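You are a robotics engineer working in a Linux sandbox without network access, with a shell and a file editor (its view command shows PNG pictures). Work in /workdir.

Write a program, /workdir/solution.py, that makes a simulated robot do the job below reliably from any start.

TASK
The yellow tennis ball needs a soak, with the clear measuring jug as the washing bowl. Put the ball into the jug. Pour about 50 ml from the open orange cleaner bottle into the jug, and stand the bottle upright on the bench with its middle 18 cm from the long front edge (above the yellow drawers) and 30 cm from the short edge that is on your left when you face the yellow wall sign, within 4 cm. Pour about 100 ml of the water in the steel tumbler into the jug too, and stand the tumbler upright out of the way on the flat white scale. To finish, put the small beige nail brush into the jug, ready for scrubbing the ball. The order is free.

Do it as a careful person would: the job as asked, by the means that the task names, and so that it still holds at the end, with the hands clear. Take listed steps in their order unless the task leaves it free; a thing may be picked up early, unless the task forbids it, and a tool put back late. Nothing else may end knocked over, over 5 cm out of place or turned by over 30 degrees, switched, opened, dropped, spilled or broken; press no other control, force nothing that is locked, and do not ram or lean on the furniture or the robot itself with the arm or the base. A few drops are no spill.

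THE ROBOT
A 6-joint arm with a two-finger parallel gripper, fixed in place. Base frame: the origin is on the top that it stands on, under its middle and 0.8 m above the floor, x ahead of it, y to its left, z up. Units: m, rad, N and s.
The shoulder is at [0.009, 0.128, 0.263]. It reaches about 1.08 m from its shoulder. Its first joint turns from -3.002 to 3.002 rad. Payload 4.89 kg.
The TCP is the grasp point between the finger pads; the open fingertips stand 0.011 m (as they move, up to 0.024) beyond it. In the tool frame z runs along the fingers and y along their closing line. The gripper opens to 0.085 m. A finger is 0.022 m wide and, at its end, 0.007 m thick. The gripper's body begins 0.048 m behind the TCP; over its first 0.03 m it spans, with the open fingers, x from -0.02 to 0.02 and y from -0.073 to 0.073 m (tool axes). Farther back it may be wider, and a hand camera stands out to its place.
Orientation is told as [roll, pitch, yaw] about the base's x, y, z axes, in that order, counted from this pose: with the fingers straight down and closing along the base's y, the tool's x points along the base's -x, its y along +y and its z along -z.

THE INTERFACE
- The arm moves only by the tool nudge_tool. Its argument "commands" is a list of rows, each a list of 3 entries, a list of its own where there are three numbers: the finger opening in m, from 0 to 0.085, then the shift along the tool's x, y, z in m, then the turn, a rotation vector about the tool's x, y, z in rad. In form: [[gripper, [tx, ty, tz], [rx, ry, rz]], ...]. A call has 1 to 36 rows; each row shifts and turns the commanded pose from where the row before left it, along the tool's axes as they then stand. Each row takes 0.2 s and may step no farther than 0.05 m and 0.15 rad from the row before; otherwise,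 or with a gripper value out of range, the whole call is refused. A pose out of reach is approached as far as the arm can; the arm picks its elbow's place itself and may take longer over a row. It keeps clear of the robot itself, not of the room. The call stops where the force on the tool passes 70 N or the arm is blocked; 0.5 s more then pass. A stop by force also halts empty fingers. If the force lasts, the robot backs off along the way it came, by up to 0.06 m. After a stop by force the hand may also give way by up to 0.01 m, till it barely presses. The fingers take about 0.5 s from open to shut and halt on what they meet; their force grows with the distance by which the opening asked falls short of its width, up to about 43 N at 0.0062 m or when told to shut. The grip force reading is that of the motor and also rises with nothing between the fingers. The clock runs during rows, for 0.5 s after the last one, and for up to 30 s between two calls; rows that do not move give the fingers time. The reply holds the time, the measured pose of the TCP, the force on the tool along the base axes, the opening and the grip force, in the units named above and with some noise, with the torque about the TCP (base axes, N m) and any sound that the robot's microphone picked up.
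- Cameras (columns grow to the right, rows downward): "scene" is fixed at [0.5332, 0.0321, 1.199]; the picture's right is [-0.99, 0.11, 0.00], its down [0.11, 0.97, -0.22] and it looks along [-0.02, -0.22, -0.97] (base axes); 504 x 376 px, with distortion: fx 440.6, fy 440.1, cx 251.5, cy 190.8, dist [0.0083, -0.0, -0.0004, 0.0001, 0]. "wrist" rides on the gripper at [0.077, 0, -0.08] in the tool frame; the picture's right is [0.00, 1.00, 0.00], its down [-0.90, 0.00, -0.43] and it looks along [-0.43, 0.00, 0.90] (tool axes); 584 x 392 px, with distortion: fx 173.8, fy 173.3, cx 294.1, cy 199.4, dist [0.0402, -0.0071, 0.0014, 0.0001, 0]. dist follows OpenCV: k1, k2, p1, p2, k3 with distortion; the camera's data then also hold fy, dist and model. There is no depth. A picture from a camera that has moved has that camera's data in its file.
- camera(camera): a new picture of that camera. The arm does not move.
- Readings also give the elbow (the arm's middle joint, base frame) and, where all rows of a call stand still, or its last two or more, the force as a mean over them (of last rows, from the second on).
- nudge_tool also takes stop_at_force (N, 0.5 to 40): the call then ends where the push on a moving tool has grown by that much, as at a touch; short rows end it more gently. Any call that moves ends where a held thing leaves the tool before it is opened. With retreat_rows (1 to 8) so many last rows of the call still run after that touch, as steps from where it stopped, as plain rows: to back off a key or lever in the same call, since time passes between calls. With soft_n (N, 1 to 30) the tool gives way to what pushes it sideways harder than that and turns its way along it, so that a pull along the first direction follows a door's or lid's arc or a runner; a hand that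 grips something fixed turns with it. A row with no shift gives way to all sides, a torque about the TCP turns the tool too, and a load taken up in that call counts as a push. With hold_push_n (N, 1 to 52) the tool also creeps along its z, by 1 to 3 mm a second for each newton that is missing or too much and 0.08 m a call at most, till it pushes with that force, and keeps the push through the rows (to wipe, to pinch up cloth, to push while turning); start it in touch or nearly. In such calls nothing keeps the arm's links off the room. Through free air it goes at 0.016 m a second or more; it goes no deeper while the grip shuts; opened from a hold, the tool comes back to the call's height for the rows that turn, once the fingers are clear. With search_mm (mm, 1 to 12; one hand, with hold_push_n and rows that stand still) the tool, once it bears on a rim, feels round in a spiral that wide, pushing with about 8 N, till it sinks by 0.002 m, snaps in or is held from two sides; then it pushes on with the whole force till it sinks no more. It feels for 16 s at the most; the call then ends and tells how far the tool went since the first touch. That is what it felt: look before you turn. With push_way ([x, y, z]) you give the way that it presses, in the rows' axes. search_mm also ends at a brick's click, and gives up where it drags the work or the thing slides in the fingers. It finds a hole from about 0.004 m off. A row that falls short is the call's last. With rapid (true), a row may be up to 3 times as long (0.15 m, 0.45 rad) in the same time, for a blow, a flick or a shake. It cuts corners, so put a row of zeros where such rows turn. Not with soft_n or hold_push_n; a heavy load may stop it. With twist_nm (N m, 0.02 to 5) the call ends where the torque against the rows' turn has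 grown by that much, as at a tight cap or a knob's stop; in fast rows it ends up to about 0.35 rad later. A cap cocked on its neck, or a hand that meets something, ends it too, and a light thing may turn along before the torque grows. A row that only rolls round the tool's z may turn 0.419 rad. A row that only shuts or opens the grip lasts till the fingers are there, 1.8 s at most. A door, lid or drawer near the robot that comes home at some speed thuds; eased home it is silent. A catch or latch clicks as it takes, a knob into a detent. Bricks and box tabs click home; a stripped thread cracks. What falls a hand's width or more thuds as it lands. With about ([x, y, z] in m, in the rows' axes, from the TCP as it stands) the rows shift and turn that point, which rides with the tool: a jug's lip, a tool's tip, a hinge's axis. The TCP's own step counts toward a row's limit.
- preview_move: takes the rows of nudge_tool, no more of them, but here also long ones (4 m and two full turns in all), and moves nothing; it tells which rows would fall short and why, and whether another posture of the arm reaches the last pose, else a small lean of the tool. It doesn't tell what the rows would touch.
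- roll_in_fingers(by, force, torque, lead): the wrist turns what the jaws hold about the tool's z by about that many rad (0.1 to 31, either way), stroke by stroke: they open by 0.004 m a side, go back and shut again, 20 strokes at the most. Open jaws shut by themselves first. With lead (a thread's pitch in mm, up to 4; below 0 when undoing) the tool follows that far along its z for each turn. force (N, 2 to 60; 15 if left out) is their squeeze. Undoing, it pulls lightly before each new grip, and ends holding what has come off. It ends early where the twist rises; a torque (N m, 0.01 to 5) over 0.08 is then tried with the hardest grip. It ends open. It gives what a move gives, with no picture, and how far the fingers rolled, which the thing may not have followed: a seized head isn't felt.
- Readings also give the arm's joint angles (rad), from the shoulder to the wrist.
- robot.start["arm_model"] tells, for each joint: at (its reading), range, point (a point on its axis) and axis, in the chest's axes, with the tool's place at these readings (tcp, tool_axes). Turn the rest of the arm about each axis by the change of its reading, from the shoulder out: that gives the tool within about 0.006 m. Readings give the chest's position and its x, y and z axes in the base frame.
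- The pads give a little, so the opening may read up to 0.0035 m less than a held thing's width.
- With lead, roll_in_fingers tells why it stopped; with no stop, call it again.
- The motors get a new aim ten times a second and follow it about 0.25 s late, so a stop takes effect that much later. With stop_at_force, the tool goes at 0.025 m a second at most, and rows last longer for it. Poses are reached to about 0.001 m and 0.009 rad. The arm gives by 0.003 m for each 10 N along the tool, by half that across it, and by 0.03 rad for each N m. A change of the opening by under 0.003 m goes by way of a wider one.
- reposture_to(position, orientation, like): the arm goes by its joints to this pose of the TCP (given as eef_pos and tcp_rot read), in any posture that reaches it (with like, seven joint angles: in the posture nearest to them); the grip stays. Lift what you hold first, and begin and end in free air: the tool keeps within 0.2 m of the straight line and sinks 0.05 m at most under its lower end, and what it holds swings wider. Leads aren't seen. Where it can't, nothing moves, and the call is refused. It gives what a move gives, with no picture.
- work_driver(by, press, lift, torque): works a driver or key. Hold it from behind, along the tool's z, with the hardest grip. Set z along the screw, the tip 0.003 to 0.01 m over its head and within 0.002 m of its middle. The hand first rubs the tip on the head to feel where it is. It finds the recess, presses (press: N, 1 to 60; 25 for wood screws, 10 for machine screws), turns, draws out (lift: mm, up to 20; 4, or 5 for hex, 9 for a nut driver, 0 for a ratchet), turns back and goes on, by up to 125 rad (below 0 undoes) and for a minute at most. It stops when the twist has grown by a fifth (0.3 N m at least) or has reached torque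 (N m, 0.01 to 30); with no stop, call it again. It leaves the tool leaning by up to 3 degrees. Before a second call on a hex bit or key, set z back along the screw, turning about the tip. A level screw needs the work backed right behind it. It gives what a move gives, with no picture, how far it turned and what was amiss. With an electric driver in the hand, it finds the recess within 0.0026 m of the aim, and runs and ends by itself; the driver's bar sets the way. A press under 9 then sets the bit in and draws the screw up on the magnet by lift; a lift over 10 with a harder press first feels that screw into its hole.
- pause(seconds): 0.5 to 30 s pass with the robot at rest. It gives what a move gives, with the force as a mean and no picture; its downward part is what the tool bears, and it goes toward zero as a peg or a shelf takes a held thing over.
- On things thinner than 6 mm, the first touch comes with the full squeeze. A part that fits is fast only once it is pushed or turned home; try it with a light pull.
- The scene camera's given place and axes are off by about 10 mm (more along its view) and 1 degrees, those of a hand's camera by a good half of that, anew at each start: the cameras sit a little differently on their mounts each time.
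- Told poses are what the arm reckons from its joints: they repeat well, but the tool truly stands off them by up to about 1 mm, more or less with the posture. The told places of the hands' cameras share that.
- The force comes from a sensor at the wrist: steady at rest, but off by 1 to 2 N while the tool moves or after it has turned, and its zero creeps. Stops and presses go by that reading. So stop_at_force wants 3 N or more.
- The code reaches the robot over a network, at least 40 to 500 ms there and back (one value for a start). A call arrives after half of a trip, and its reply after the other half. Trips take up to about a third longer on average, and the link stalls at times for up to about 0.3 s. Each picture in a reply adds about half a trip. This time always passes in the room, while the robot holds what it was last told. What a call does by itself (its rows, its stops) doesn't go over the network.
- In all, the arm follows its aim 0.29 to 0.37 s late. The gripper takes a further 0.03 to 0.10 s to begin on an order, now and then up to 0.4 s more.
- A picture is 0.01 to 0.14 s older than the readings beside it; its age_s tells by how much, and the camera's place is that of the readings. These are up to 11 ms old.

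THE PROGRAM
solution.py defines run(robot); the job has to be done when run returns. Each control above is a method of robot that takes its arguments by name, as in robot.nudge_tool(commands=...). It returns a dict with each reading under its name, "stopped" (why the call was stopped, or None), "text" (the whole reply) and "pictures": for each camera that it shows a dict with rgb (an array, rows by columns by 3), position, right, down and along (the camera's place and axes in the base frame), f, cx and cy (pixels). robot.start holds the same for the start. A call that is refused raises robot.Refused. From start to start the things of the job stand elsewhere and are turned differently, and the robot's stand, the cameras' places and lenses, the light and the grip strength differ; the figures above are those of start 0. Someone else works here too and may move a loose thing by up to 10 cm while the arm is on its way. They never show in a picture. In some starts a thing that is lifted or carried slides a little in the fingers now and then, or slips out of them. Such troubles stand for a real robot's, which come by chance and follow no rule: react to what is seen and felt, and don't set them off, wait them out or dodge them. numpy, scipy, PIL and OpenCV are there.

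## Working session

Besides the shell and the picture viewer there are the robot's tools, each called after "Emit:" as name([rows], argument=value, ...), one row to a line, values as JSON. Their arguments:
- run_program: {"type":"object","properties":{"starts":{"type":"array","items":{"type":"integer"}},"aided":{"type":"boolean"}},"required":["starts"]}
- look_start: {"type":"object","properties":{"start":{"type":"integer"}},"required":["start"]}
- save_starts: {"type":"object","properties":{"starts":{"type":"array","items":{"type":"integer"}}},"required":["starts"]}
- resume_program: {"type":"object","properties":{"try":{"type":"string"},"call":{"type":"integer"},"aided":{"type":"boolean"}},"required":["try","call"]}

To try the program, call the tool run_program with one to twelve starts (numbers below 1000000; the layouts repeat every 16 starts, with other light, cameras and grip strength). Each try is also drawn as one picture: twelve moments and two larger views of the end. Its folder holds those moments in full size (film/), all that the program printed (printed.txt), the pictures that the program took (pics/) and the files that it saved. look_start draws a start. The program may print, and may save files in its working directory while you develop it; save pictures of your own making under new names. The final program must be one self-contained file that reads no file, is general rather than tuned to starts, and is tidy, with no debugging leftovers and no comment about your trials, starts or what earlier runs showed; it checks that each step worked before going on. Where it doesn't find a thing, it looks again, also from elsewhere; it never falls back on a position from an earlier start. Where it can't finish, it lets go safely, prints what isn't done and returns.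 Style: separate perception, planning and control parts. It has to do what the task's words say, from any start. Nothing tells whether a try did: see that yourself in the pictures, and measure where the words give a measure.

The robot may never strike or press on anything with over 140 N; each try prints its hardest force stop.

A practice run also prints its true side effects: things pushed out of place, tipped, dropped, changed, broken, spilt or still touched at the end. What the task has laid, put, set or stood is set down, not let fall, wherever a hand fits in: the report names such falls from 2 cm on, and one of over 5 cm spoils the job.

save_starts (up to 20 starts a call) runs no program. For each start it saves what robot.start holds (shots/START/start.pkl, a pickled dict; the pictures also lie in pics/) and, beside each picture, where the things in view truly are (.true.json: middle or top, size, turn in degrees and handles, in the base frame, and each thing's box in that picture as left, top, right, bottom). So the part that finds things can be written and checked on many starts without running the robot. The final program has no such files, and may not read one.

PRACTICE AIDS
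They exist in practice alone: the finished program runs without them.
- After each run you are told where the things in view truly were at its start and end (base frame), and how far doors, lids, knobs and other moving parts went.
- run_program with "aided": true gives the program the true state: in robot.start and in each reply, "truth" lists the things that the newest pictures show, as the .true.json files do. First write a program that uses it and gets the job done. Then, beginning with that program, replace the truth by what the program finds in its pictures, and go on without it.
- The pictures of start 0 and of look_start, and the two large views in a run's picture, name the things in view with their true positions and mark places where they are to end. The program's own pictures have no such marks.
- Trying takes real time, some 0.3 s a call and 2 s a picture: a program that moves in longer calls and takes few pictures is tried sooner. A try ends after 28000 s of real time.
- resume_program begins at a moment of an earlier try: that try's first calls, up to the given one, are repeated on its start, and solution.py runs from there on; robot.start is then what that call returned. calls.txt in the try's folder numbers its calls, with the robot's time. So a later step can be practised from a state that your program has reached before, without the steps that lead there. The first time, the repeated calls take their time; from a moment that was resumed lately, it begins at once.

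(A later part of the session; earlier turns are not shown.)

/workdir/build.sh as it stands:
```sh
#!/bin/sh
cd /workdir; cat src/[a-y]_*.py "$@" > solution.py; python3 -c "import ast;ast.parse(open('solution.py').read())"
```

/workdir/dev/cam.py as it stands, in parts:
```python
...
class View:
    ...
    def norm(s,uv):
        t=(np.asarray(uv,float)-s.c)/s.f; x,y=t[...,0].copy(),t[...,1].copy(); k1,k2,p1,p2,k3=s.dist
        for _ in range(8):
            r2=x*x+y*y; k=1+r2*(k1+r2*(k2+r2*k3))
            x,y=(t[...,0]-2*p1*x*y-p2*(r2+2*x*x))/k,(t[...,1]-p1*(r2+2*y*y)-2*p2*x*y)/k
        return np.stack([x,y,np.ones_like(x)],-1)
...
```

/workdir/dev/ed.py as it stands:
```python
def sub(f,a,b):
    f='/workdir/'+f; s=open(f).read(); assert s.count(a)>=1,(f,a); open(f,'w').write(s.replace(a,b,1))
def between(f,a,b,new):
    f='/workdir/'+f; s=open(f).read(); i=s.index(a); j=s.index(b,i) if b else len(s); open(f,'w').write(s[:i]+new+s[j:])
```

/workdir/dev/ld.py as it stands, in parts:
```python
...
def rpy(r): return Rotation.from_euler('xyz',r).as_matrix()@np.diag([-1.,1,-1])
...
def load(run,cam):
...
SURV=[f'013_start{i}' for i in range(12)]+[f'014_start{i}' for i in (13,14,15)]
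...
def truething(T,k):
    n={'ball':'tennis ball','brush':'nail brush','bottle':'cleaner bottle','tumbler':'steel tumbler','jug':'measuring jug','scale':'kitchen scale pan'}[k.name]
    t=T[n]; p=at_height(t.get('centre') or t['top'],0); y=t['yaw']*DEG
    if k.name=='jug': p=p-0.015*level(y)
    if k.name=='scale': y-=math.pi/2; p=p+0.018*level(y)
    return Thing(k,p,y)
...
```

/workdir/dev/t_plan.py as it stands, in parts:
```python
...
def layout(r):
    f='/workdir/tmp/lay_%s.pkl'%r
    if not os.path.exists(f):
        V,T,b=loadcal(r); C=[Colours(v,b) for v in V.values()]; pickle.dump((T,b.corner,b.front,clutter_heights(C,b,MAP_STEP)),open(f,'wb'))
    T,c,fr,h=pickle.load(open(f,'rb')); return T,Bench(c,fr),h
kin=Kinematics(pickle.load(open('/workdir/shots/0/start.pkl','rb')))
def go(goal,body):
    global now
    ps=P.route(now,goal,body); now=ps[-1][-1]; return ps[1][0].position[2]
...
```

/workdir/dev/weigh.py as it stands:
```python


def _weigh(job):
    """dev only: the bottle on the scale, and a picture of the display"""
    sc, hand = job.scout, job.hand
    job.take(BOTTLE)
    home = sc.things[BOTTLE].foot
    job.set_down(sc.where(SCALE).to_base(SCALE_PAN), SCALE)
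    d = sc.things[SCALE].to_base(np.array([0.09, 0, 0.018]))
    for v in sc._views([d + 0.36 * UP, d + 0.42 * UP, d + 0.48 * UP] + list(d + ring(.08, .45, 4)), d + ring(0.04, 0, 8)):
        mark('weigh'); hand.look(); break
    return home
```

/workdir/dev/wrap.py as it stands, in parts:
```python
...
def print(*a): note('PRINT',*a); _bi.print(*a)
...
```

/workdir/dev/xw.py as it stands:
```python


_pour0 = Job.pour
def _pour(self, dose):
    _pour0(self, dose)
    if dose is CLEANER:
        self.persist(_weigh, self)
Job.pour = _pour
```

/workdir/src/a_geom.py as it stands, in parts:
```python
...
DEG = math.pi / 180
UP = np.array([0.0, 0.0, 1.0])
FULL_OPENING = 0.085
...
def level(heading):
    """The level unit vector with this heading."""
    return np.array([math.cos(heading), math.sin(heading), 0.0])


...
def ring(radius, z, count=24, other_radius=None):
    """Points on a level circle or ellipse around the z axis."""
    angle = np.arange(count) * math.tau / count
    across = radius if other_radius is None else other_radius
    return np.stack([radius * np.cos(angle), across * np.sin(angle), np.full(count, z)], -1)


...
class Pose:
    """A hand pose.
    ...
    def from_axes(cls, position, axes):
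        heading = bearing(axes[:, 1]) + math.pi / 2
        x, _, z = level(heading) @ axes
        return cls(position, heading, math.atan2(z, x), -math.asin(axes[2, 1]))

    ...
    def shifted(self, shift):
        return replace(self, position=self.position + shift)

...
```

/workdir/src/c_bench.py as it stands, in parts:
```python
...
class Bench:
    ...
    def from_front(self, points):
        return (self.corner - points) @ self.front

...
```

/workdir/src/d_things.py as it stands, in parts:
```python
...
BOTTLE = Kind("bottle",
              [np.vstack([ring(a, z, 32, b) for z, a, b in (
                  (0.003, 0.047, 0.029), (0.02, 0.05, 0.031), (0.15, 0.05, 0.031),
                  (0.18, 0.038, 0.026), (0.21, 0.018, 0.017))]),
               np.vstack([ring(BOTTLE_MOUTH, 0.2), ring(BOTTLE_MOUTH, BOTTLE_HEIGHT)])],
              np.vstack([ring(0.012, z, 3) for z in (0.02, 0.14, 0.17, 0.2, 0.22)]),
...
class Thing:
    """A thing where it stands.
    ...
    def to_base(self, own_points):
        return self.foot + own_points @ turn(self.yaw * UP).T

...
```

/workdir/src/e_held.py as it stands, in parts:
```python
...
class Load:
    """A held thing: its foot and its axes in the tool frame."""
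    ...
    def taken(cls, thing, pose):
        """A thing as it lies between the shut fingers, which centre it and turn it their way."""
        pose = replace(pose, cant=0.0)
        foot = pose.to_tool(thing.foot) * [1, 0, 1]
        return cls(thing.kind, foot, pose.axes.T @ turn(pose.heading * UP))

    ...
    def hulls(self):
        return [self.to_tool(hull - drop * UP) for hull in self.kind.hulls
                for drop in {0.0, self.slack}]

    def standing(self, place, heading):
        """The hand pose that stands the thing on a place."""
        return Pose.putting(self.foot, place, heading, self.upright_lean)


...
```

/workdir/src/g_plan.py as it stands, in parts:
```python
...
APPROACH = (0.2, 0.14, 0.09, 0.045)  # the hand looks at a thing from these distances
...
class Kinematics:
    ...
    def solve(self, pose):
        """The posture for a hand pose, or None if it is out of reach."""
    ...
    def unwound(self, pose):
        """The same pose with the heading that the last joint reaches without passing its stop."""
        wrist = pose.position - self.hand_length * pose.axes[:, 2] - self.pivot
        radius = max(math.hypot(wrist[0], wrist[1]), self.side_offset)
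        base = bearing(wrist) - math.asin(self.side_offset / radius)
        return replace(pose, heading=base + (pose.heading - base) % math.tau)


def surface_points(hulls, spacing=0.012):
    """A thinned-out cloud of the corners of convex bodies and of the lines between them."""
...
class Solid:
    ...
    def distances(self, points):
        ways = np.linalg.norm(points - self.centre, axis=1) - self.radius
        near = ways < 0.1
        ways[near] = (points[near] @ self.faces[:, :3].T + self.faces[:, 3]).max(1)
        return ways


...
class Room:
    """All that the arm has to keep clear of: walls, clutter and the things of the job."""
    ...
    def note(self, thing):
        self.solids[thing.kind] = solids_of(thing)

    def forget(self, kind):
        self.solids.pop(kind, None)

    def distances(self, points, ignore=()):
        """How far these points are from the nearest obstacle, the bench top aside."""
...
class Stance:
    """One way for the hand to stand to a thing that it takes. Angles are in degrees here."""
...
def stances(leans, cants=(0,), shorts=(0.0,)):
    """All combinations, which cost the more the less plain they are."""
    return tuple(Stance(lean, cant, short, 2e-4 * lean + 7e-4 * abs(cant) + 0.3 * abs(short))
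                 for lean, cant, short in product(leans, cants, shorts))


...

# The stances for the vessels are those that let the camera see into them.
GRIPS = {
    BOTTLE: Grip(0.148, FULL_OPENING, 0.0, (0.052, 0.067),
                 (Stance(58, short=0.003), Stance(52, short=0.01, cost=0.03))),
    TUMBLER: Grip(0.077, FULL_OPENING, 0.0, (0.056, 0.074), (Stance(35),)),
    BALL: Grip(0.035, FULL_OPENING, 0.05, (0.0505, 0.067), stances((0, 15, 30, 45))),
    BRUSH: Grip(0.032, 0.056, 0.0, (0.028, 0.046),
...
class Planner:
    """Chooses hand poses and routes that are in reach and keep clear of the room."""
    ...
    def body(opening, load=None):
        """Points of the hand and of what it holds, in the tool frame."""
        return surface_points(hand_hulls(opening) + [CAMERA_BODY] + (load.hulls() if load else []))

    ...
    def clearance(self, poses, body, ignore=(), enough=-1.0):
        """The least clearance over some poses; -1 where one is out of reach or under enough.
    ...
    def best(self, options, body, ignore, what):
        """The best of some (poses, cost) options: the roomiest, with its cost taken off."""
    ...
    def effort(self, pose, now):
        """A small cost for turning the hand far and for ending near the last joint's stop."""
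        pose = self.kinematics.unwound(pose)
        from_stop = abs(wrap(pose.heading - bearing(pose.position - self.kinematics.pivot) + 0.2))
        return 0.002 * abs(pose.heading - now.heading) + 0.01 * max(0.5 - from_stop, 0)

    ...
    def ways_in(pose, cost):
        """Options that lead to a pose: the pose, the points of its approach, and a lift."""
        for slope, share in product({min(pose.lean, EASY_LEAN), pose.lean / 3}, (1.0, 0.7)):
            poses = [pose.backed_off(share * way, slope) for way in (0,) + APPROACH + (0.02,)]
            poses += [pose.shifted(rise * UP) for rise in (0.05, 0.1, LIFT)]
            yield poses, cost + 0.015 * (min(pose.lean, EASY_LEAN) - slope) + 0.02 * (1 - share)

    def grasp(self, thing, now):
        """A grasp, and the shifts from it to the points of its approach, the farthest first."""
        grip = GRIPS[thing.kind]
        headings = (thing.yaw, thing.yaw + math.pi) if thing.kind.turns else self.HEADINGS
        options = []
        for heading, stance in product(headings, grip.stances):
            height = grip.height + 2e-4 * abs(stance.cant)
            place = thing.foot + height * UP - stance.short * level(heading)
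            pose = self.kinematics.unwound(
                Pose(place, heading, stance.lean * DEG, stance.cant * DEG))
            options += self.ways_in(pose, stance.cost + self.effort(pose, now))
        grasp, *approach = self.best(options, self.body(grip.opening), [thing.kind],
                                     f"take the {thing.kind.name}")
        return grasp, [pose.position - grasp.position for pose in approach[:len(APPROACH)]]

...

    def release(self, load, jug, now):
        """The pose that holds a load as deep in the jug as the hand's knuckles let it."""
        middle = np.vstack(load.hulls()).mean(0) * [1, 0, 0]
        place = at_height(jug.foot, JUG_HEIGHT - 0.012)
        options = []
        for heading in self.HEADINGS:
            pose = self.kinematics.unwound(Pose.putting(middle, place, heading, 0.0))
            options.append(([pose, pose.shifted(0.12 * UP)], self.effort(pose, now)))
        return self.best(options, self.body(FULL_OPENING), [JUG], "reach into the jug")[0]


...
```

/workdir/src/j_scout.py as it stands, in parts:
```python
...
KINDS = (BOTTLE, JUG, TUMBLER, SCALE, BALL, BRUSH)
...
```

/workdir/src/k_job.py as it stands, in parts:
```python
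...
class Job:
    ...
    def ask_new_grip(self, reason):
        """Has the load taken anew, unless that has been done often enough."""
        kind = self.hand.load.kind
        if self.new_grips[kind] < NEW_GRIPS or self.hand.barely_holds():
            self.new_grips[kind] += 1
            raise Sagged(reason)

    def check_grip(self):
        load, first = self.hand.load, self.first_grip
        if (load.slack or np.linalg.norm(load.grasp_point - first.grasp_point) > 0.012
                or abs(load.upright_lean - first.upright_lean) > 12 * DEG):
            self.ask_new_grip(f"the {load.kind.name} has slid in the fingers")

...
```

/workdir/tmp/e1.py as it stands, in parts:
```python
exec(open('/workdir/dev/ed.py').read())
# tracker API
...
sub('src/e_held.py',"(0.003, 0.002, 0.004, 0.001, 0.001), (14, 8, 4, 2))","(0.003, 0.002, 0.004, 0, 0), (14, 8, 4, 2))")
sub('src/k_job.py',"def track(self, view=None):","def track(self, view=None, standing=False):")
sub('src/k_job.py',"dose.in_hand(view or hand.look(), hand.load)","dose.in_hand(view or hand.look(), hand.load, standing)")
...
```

View /workdir/tmp/a.png

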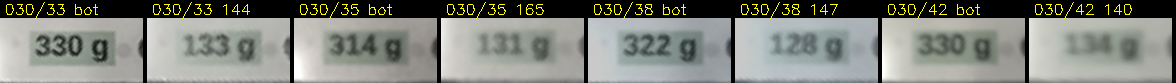

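```bash
cd /workdir; grep -c "out of reach" runs/02[3-8]*/notes.txt runs/030*/notes.txt | grep -v ":0"; grep -h "ACCOUNT cleaner" runs/02[78]*/notes.txt | cut -c14-130; grep -B3 -A3 "out of reach" runs/030_start33/notes.txt | cut -c1-220; sed -n '21,22p;270,272p' runs/030_start33/calls.txt | cut -c1-200
```

```text
runs/030_start33/notes.txt:2
 ACCOUNT cleaner [385.  392.5 392.1] full 392 left 392 exp None surplus 0 poured 0
 ACCOUNT cleaner [345.5 345.4 339.6] full 392 left 345 exp 346 surplus -0.686 poured 46.7
 ACCOUNT cleaner [380.8 378.6 385.1] full 381 left 381 exp None surplus 0 poured 0
 ACCOUNT cleaner [331.9 326.5 333.8] full 381 left 333 exp 346 surplus -13 poured 47.9
 ACCOUNT cleaner [385.7 387.3 395.6] full 387 left 387 exp None surplus 0 poured 0
 ACCOUNT cleaner [344.3 340.9 336.7] full 387 left 343 exp 345 surplus -2.84 poured 44.7
 ACCOUNT cleaner [395.1 392.  390.1] full 392 left 392 exp None surplus 0 poured 0
 ACCOUNT cleaner [373.9 379.9 380.8] full 392 left 377 exp 364 surplus 12.9 poured 15.1
 ACCOUNT cleaner [353.8 351.6 356.6] full 392 left 353 exp 332 surplus 20.2 poured 39.3
4 ACCOUNT cleaner [337.  348.2 336.4] full 392 left 343 exp 329 surplus 13.3 poured 49.4
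 ACCOUNT cleaner [389.5 388.  390. ] full 389 left 389 exp None surplus 0 poured 0
 ACCOUNT cleaner [362.2 362.4 362.1] full 389 left 362 exp 353 surplus 8.85 poured 27.4
 ACCOUNT cleaner [344.5 342.4 338.9] full 389 left 343 exp 337 surplus 6.4 poured 46
 ACCOUNT cleaner [387.1 389.4 389.9] full 389 left 389 exp None surplus 0 poured 0
 ACCOUNT cleaner [356.8 353.2 354.6] full 389 left 354 exp 354 surplus 0.477 poured 35.3
 ACCOUNT cleaner [338.2 339.1 337.5] full 389 left 339 exp 340 surplus -1.4 poured 50.8
 ACCOUNT cleaner [376.3 380.4 373.9] full 376 left 376
 ACCOUNT cleaner [340.  345.3 352.9] tilt 94.88 left 343 surplus 4.71 poured 33.6
 ACCOUNT cleaner [318.  324.7 328.3] tilt 95.53 left 326 surplus 3.84 poured 50.7
 ACCOUNT cleaner [390.9 390.8 391.1] full 391 left 391
 ACCOUNT cleaner [369.3 371.3 367.3] tilt 93.88 left 368 surplus 5.32 poured 22.6
 ACCOUNT cleaner [348.5 344.  342.8] tilt 94.87 left 344 surplus 5.59 poured 47.2
 ACCOUNT cleaner [383.3 385.9 388.1] full 386 left 386
 ACCOUNT cleaner [351.6 350.9 357.1] tilt 94.60 left 351 surplus 6.21 poured 34.6
 ACCOUNT cleaner [339.8 330.3 338.1] tilt 95.12 left 338 surplus 6.11 poured 47.7
 ACCOUNT cleaner [386.6 387.6 388.4] full 388 left 388
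 ACCOUNT cleaner [361.6 363.4 364.4] tilt 94.25 left 363 surplus 8.72 poured 25.1
 ACCOUNT cleaner [343.3 342.  343.3] tilt 95.05 left 343 surplus 9.14 poured 44.8
4 ACCOUNT cleaner [331.4 332.4 330.3] tilt 95.17 left 332 surplus 1.3 poured 55.7
 ACCOUNT cleaner [393.4 389.7 393. ] full 393 left 393
 ACCOUNT cleaner [355.5 358.3 352.1] tilt 94.17 left 356 surplus -0.109 poured 37.3
 ACCOUNT cleaner [343.9 338.9 345. ] tilt 94.52 left 344 surplus -2.7 poured 48.5
 ACCOUNT cleaner [385.  389.7 390. ] full 390 left 390
 ACCOUNT cleaner [361.1 355.2 350.3] tilt 94.19 left 355 surplus -0.0702 poured 34.4
 ACCOUNT cleaner [344.  339.4 337.8] tilt 94.47 left 342 surplus -6.68 poured 48
 ACCOUNT cleaner [390.2 388.6 389.6] full 390 left 390
 ACCOUNT cleaner [366.6 370.4 366. ] tilt 94.01 left 366 surplus 6.63 poured 23.2
 ACCOUNT cleaner [342.7 350.4 344.6] tilt 95.17 left 344 surplus 12.9 poured 45.9
 ACCOUNT cleaner [388.3 389.  387.7] full 388 left 388
 ACCOUNT cleaner [365.2 365.4 356.3] tilt 94.32 left 361 surplus 8.81 poured 27.5
 ACCOUNT cleaner [336.  331.9 343.2] tilt 95.11 left 339 surplus 6.21 poured 49.7
 35.7 c21 #10 out of reach, approached as far as the arm can: row 10 (row 10: the arm would meet the robot's body; short by 0.009 m and 0.017 rad)
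 41.9 c22 #10 found bottle [466.4 374.7] 102 0.494 10
 41.9 c22 #10 found jug [580.2 508.2] 135 0.629 10
 41.9 c22 #10 found tumbler [224.7 236.7] 0 0.55 10
--
531.2 c266 #104 watch tumbler [-0.2  0.4] 0 0.571
535.9 c268 #104 width 0.0664 28.9
535.9 c269 #105 track lean 35.0 tilt 0.1 [-2.3  0.6 75.3] None 
543.0 c271 #105 out of reach, approached as far as the arm can: row 15 (row 15: the arm would meet the robot's body; short by 0.004 m and 0.0 rad)
543.0 c272 #106 track lean 34.8 tilt 0.3 [-2.4  0.5 75.4] 155 
548.7 c274 #107 track lean 35.3 tilt 0.3 [-2.2  0.7 75.9] 157 
553.6 c277 #108 track lean 35.2 tilt 10.1 [-2.2  0.7 76.3] 157 
21 35.7 s nudge_tool
22 41.9 s nudge_tool
270 539.2 s nudge_tool
271 543.0 s nudge_tool
272 543.2 s camera
```

```bash
cd /workdir; python3 - <<'E'
import pickle,glob,numpy as np
for r in ('030_start33','028_start17'):
    L=pickle.load(open(f'runs/{r}/log.pkl','rb'))
    print(r,[ (k,np.round(x['reading']['joint angles'],2).tolist(),np.round(x['reading']['eef_pos'],2).tolist()) for k,(t,c,x) in enumerate(L) if x['reading']['joint angles'][3]>2.55])
E
grep -n -B6 -A8 "left the tool" runs/030_start35/notes.txt | cut -c1-170
```

```text
030_start33 [(104, [1.07, 0.14, 0.0, 2.58, 2.6, 2.17, -1.34], [0.2, 0.25, 0.11]), (105, [0.99, 0.31, 0.0, 2.64, 2.87, 2.18, -1.43], [0.22, 0.24, 0.08])]
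028_start17 [(66, [-0.01, -0.02, 0.0, 2.58, 2.06, 1.2, 0.59], [0.25, 0.22, 0.11]), (67, [0.04, 0.11, 0.0, 2.65, 2.29, 1.17, 0.65], [0.23, 0.24, 0.08])]
254-802.1 c374 #144 watch brush [0.1 0.1] 0.0192 0.564
255-802.1 c374 #144 watch brush [0. 1.] 0.484 0.569
256-805.6 c376 #145 watch brush [ 0.8 -0.1] -1.22 0.435
257-805.6 c376 #145 watch brush [ 1.5 -2. ] -1.77 0.436
258-810.7 c378 #145 width 0.0389 34.5
259-810.7 c378 #145 track lean 30.0 tilt 24.1 [-20.    0.   36.8] None 
260:820.8 c381 #145 STOPPED stopped in row 10: the held thing left the tool; the commanded pose is [653.7 -67.  233.3] [-0.1  1.4  0.5]
261-820.8 c381 #145 heard: thud
262-822.6 c382 #145 PRINT Trying again, since the brush slipped out of the fingers.
263-832.6 c388 #147 watch jug [0.9 0.6] 0 0.425
264-832.6 c388 #147 watch jug [-0.  -0.2] 0 0.425
265-832.6 c388 #147 area brush_likeness 0
266-849.1 c399 #153 found brush [ 556.8 -108.3] 39.3 0.686 5
267-849.1 c399 #153 grasp brush [ 39.3   0.  -12. ] [15.5 12.7 34.4]
268-857.0 c401 #154 watch brush [ 0.8 -1. ] -0.196 0.688
```

```bash
cd /workdir; cat > dev/t_el.py <<'E'
exec(open('/workdir/dev/t_plan.py').read().split("if __name__")[0])
kin.ranges[2]=0.4,2.86
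L=pickle.load(open('/workdir/runs/030_start33/log.pkl','rb'))
def P(k):
    r=L[k][2]['reading']; return Pose.from_axes(np.array(r['eef_pos']),rpy(r['tcp_rot']))
p=P(105)
for z in (0,.04,.08,.12,.17): print(z,kin.solve(p.shifted(z*UP)).joints.round(2))
for k in (8,9,10): print(k,L[k][2]['reading']['time'],np.round(L[k][2]['reading']['joint angles'],2),P(k).position.round(2),(P(k).angles/DEG).round())
E
python3 dev/t_el.py; head -8 runs/030_start33/notes.txt | cut -c1-150; sed -n 17,24p runs/030_start33/calls.txt; grep "grasp tumbler" runs/030_start33/notes.txt runs/028_start17/notes.txt runs/024_start1/notes.txt
```

```text
0 [ 0.99  0.31  2.64  2.87  2.18 -1.43]
0.04 [ 0.99  0.13  2.62  2.67  2.18 -1.43]
0.08 [ 0.99 -0.03  2.58  2.47  2.18 -1.43]
0.12 [ 0.99 -0.17  2.53  2.28  2.18 -1.43]
0.17 [ 0.99 -0.29  2.45  2.08  2.18 -1.43]
8 23.4 [0.47 0.13 0.   1.37 1.49 1.57 1.17] [0.49 0.37 0.47] [140.   0.   0.]
9 29.8 [ 1.34  0.7   0.    0.76  0.94  2.   -0.63] [0.17 0.63 0.39] [-60.  38.   0.]
10 32.7 [ 1.63  0.15  0.    1.56  1.22  2.04 -0.69] [0.01 0.44 0.39] [-40.  38.   0.]
 35.7 c21 #10 out of reach, approached as far as the arm can: row 10 (row 10: the arm would meet the robot's body; short by 0.009 m and 0.017 rad)
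 41.9 c22 #10 found bottle [466.4 374.7] 102 0.494 10
 41.9 c22 #10 found jug [580.2 508.2] 135 0.629 10
 41.9 c22 #10 found tumbler [224.7 236.7] 0 0.55 10
 41.9 c22 #10 found scale [636.3 -73.2] 135 0.472 10
 41.9 c22 #10 found ball [409.1 502.8] 0 0.704 10
 41.9 c22 #10 found brush [312.3 444.3] 79.6 0.661 10
 41.9 c22 #10 grasp bottle [281.6  52.    0. ] [ -2.    9.8 148. ]
17 29.8 s nudge_tool
18 29.9 s camera
19 32.7 s nudge_tool
20 32.9 s camera
21 35.7 s nudge_tool
22 41.9 s nudge_tool
23 53.5 s nudge_tool
24 53.7 s camera
runs/030_start33/notes.txt:519.1 c258 #100 grasp tumbler [320.  35.   0.] [ 0.  0. 77.]
runs/028_start17/notes.txt:296.3 c149 #62 grasp tumbler [140.  35.   0.] [ 0.  0. 77.]
```

```bash
cd /workdir; python3 - <<'E'
exec(open('dev/ed.py').read())
sub('src/g_plan.py',"# The stances for the vessels are those that let the camera see into them.\n","# A vessel is poured in its first stance only, which holds it well and lets the camera see into it.\n")
sub('src/g_plan.py',"Stance(52, short=0.01, cost=0.03)","Stance(52, short=0.01, cost=0.05)")
between('src/g_plan.py','    def grasp(self, thing, now):','    def release(','''    def taking(self, thing, heading, stance):
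        height = GRIPS[thing.kind].height + 2e-4 * abs(stance.cant)
        place = thing.foot + height * UP - stance.short * level(heading)
        return self.kinematics.unwound(Pose(place, heading, stance.lean * DEG, stance.cant * DEG))

    def grasp(self, thing, now):
        """A grasp, and the shifts from it to the points of its approach, the farthest first."""
        grip = GRIPS[thing.kind]
        headings = (thing.yaw, thing.yaw + math.pi) if thing.kind.turns else self.HEADINGS
        options = []
        for heading, stance in product(headings, grip.stances):
            pose = self.taking(thing, heading, stance)
            options += self.ways_in(pose, stance.cost + self.effort(pose, now))
        grasp, *approach = self.best(options, self.body(grip.opening), [thing.kind],
                                     f"take the {thing.kind.name}")
        return grasp, [pose.position - grasp.position for pose in approach[:len(APPROACH)]]

    def set_down(self, load, goal, now, support):
        """The pose that stands a load at or near a goal, and the shift that clears the hand.

        It favours the headings at which the thing can be taken again in its first stance.
        """
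        grip, options = GRIPS[load.kind], []
        empty = self.body(grip.opening)
        for heading in self.HEADINGS:
            again = self.taking(Thing(load.kind, goal), heading, grip.stances[0])
            awkward = all(self.clearance(poses, empty, [support], 0.015) < 0
                          for poses, _ in self.ways_in(again, 0))
            for shift in [np.zeros(3), *ring(0.018, 0, 6)]:
                pose = self.kinematics.unwound(load.standing(goal + shift, heading))
                options += self.ways_in(pose, 0.03 * awkward + self.effort(pose, now)
                                        + 1.5 * np.linalg.norm(shift))
        pose, clear, *_ = self.best(options, self.body(FULL_OPENING, load), [support],
                                    f"stand the {load.kind.name}")
        return pose, clear.position - pose.position

''')
sub('src/k_job.py','''        load, first = self.hand.load, self.first_grip
        if (load.slack''','''        load, first = self.hand.load, self.first_grip
        if first.upright_lean < (GRIPS[load.kind].stances[0].lean - 3) * DEG:
            self.ask_new_grip(f"the {load.kind.name} has to be turned before it can be poured")
        if (load.slack''')
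E
awk 'length>100' src/*.py
cat > dev/t_mc3.py <<'E'
exec(open('/workdir/dev/t_plan.py').read().split("if __name__")[0])
LAY={}
def case(seed):
    global P,now
    rng=np.random.default_rng(seed); r=SURV[seed%len(SURV)]
    if r not in LAY:
        T,b,h=layout(r); th={k:truething(T,k) for k in KINDS}; LAY[r]=th,b,Room(b,h,th.values())
    th,b,room=LAY[r]; mk=BOTTLE
    for _ in range(200):
        t=replace(th[mk],foot=th[mk].foot+rng.uniform(.04,.1)*level(rng.uniform(0,7)),yaw=th[mk].yaw+rng.uniform(-.5,.5))
        pts=surface_points(t.hulls())
        if room.distances(pts,[mk]).min()>.02 and b.from_front(pts).min()>.01: break
    P=Planner(kin,room); now=Pose(np.array([.3,0,.45]),math.pi,0.4); s=''; t0=time.time()
    try:
        for n in range(3):
            room.note(t); g,ap=P.grasp(t,now); c=P.clearance([g]+[g.shifted(x) for x in ap],P.body(.085),[BOTTLE]); s+=' | h%.0f l%.0f c%.0f'%(g.heading/DEG,g.lean/DEG,c*1e3)
            if g.lean>57*DEG: break
            L=Load.taken(t,g); room.forget(BOTTLE); now=g.shifted(.17*UP); d,cl=P.set_down(L,t.foot,now,None); go(d.shifted(.17*UP),P.body(.06,L)); now=d.shifted(cl); t=Thing(BOTTLE,d.to_base(L.foot),d.heading)
    except Failure as e: s+=' FAIL %s'%e
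    if n or 'FAIL' in s or c<.004: print(seed,r[-2:],s,'%.1fs'%(time.time()-t0),flush=True)
for seed in range(int(sys.argv[1]),int(sys.argv[2])): case(seed)
E
time python3 dev/t_mc3.py 0 300 & python3 dev/t_plan.py > tmp/plan.txt; wait; cat tmp/plan.txt
```

```text
12 13  | h255 l52 c48 | h310 l58 c40 0.5s
15 t0  | h261 l58 c2 0.0s
20 t5  | h276 l52 c45 | h210 l58 c34 0.6s
33 t3  FAIL there is no room to take the bottle 0.0s
42 13  | h291 l52 c45 | h220 l58 c38 0.6s
49 t4  | h24 l52 c30 | h60 l58 c32 0.6s
52 t7  | h168 l52 c9 | h90 l58 c32 0.6s
54 t9  | h294 l52 c31 | h300 l58 c28 0.5s
60 t0  | h276 l52 c14 | h120 l58 c19 0.4s
78 t3  | h2 l52 c15 | h80 l58 c28 0.5s
82 t7  FAIL there is no room to take the bottle 0.0s
88 14  | h253 l52 c37 | h240 l58 c39 0.5s
90 t0  | h65 l58 c-2 0.0s
95 t5  | h102 l58 c1 0.0s
103 14  | h252 l52 c35 | h250 l58 c33 0.5s
105 t0  | h103 l58 c-1 0.0s
119 15  | h77 l58 c1 0.0s
120 t0  | h69 l58 c-8 0.0s
128 t8  | h111 l58 c2 0.0s
133 14  | h257 l52 c42 | h240 l58 c32 0.5s
134 15  | h250 l52 c33 | h140 l58 c25 0.8s
138 t3  | h15 l58 c3 0.0s
143 t8  | h106 l58 c2 0.0s
150 t0  | h106 l58 c2 0.1s
153 t3  | h5 l52 c12 | h100 l58 c30 0.6s
165 t0  | h104 l58 c0 0.0s
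184 t4  | h2 l52 c9 | h90 l58 c29 0.6s
195 t0  | h258 l58 c2 0.1s
202 t7  | h-13 l52 c27 | h110 l58 c32 0.6s
209 15  | h249 l52 c12 | h270 l58 c17 0.5s
213 t3  | h-15 l52 c11 | h90 l58 c29 0.5s
214 t4  | h1 l52 c9 | h100 l58 c26 0.7s
224 15  | h63 l58 c1 0.1s
240 t0  | h287 l52 c41 | h300 l58 c40 0.7s
245 t5  | h276 l52 c45 | h210 l58 c30 0.5s
247 t7  FAIL there is no room to take the bottle 0.0s
250 10  | h109 l58 c3 0.0s
252 13  | h273 l52 c48 | h220 l58 c34 0.5s
255 t0  | h284 l52 c40 | h270 l58 c40 0.5s
262 t7  FAIL there is no room to take the bottle 0.0s
265 10  | h108 l58 c2 0.0s
270 t0  | h269 l58 c2 0.0s
t0 |bo 270 58 0 3 c33 p270 0.34 s 60 c47 0.34 |tu  90 35 0 0 c49 p 90 0.27 s-40 c38 0.36 |ba  20 30 0 0 c40 r 20 0.21 |br 105  0 0 20 c36 r110 0.23 4s
t1 |bo 102 58 0 3 c26 p100 0.34 s340 c21 0.34 |tu 320 35 0 0 c45 p320 0.25 s300 c40 0.27 |ba 230  0 0 0 c41 r230 0.21 |br 259  0 0 0 c45 r260 0.20 3s
t2 |bo 215 58 0 3 c24 p230 0.34 s 70 c59 0.34 |tu  90 35 0 0 c49 p 90 0.27 s220 c32 0.30 |ba 200  0 0 0 c43 r200 0.21 |br 200 15 24 20 c13 r200 0.21 3s
t3 |bo 192 58 0 3 c16 p250 0.34 s 60 c43 0.34 |tu 150 35 0 0 c49 p130 0.27 s-20 c21 0.27 |ba  20  0 0 0 c43 r 20 0.21 |br   6 15 -24 20 c 1 r 20 0.24 4s
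t4 |bo 197 58 0 3 c21 p260 0.34 s 60 c50 0.34 |tu 240 35 0 0 c40 p240 0.27 s240 c41 0.27 |ba 240  0 0 0 c46 r240 0.21 |br 128 15 24 0 c55 r130 0.21 3s
t5 |bo 298 58 0 3 c41 p300 0.34 s 60 c46 0.34 |tu  70 35 0 0 c47 p 70 0.27 s230 c42 0.30 |ba 270 45 0 0 c40 r270 0.21 |br 227 30 0 0 c51 r230 0.20 3s
t6 |bo 211 58 0 3 c24 p260 0.34 s 60 c44 0.34 |tu 230 35 0 0 c40 p230 0.27 s200 c23 0.27 |ba 200  0 0 0 c41 r200 0.21 |br 207  0 0 0 c52 r210 0.20 3s
t7 |bo 183 58 0 3 c24 p250 0.34 s 60 c46 0.34 |tu 110 35 0 0 c45 p110 0.27 s230 c42 0.30 |ba 210  0 0 0 c43 r210 0.21 |br 125  0 0 0 c49 r130 0.20 3s
t8 |bo 286 52 0 10 c31 p290 0.34 s 70 c58 0.34 |tu 210 35 0 0 c40 p210 0.27 s230 c42 0.27 |ba 230  0 0 0 c50 r230 0.21 |br 272 58 0 0 c42 r270 0.20 3s
t9 |bo  90 58 0 3 c40 p 90 0.34 s 60 c49 0.34 |tu 160 35 0 0 c49 p120 0.27 s230 c42 0.27 |ba 230  0 0 0 c44 r230 0.21 |br 217  0 0 0 c52 r220 0.20 3s
10 |bo 270 58 0 3 c33 p270 0.34 s 70 c56 0.34 |tu 100 35 0 0 c49 p100 0.27 s-30 c22 0.27 |ba 120  0 0 0 c41 r120 0.21 |br  94  0 -12 20 c36 r 90 0.23 4s
11 |bo 104 58 0 3 c12 p100 0.34 s 60 c43 0.34 |tu  90 35 0 0 c49 p 90 0.27 s230 c42 0.27 |ba 210  0 0 0 c42 r210 0.21 |br 174  0 0 0 c40 r170 0.20 2s
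13 |bo 270 58 0 3 c21 p270 0.34 s 60 c46 0.34 |tu 240 35 0 0 c13 p240 0.27 s240 c41 0.27 |ba 240  0 0 0 c41 r240 0.21 |br 227  0 0 0 c52 r230 0.20 3s
14 |bo 270 58 0 3 c33 p270 0.34 s 70 c56 0.34 |tu 240 35 0 0 c43 p240 0.27 s240 c41 0.30 |ba  10  0 0 0 c24 r 20 0.21 |br  45  0 0 0 c44 r 40 0.20 3s
15 |bo 235 58 0 3 c20 p230 0.34 s 70 c42 0.34 |tu 230 35 0 0 c42 p230 0.27 s260 c40 0.30 |ba 260  0 0 0 c46 r260 0.21 |br 246 58 0 0 c40 r250 0.32 3s
real	0m52.132s
user	0m58.143s
sys	0m0.736s
```

```bash
cd /workdir; awk 'length>100' src/*.py; for d in runs/02[0-9]_* runs/030_*; do [ -f $d/notes.txt ] || continue; echo "$(basename $d) slid:$(grep -c 'has slid' $d/notes.txt) $(awk '/grasp brush/{f=1} f&&/grasp brush/{sub(/.*grasp brush/,"");printf "%s",$0} f&&/width/{printf " w=%s F=%s",$(NF-1),$NF} f&&/slipped/{printf " SLIP ||"}' $d/notes.txt | tr -s ' ')"; done
```

```text
022_start1 slid:0 
022_start10 slid:0  [94.4 0. 0. ] [-1.5 19.9 32. ] w=0.0356 F=25
022_start12 slid:0  [103. 0. 0.] [ 4.5 -19.5 32. ] [103. 15. 0.] [ 0. 0. 32.] [103. 0. 24.] [ 4.5 -19.5 36.8] [103. 15. 24.] [ 0. 0. 36.8] [283. 15. -24.] [ 0. 0. 36.8] [103. 15. 12.] [-4.5 19.5 34.4] [283. 0. -24.] [-4.5 19.5 36.8] [283. 30. -24.] [ 4.5 -19.5 36.8]
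022_start13 slid:0  [227.6 0. 0. ] [ 0. 0. 32.] w=0.0356 F=36.3
022_start15 slid:0  [245.8 45. -12. ] [ 0. 0. 34.4] w=0.0376 F=24.6
022_start3 slid:0  [185.4 0. 24. ] [ 0. 0. 36.8] w=0.0388 F=40.9
022_start6 slid:0  [26.3 0. 0. ] [ 0. 0. 32.] w=0.0355 F=39.8
022_start8 slid:0  [272.2 45. -12. ] [ 0. 0. 34.4] w=0.0377 F=38.7
024_start1 slid:0 
024_start12 slid:0 
024_start4 slid:0 
024_start9 slid:0 
026_start13 slid:0 
027_start12 slid:0  [103.4 0. 0. ] [ 0. 0. 32.] w=0.0357 F=43.2 SLIP || [100.5 0. 0. ] [ 0. 0. 32.] w=0.036 F=43.2
027_start13 slid:0  [227.6 0. 0. ] [ 0. 0. 32.] w=0.0356 F=36.9 SLIP || [169.2 0. 0. ] [ 0. 0. 32.] w=0.036 F=37 SLIP || [180. 0. 0.] [-20. -0. 32.] w=0.0356 F=37 w=0.0672 F=34.1
027_start20 slid:0  [307.2 0. -24. ] [ 0. 0. 36.8] w=0.0388 F=23.8
027_start23 slid:0  [125.8 0. 0. ] [ 0. 0. 32.] w=0.0356 F=31.8
027_start27 slid:0  [174.5 0. 0. ] [ 0. 0. 32.] w=0.036 F=41.3
027_start30 slid:0  [45.1 0. 0. ] [ 0. 0. 32.] w=0.036 F=33.3
028_start15 slid:0  [245.8 45. -12. ] [ 0. 0. 34.4] w=0.0376 F=25.3 SLIP ||
028_start17 slid:0  [260.7 0. 0. ] [ 0. 0. 32.] w=0.0355 F=38.9
028_start18 slid:0  [200.4 30. 24. ] [18.7 7. 36.8] w=0.0388 F=28.7 w=0.0663 F=26.8
028_start20 slid:0  [307.1 0. -24. ] [ 0. 0. 36.8] w=0.0388 F=23.9
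028_start21 slid:0  [227.3 30. 0. ] [ 0. 0. 32.] w=0.036 F=27.2
028_start24 slid:0  [271.5 45. -12. ] [ 0. 0. 34.4] w=0.0375 F=34.6 w=0.0651 F=34.3
028_start26 slid:0  [94.1 0. 0. ] [-1.4 19.9 32. ] w=0.0359 F=36.1
028_start9 slid:0  [216.8 0. 0. ] [ 0. 0. 32.] [32.3 0. 0. ] [16.9 10.7 32. ] w=0.036 F=29.1 SLIP || [ 37.7 15. -12. ] [ 0. 0. 34.4] w=0.0377 F=28.6 SLIP || [ 47.7 0. -24. ] [-13.5 -14.8 36.8] w=0.0371 F=28.4
030_start33 slid:3  [259.6 0. 0. ] [ 0. 0. 32.] w=0.036 F=30.3
030_start35 slid:2  [185.7 30. 24. ] [19.9 2. 36.8] w=0.0389 F=34.5 SLIP || [ 39.3 0. -12. ] [15.5 12.7 34.4] w=0.0376 F=34.4
030_start38 slid:2  [207.4 0. 0. ] [ 0. 0. 32.] w=0.0355 F=25.6
030_start42 slid:3  [273.8 45. 0. ] [-1.3 20. 32. ] w=0.036 F=34.2
```

```bash
cd /workdir; ./build.sh dev/weigh.py dev/xw.py dev/wrap.py
```

```text
(no output)
```

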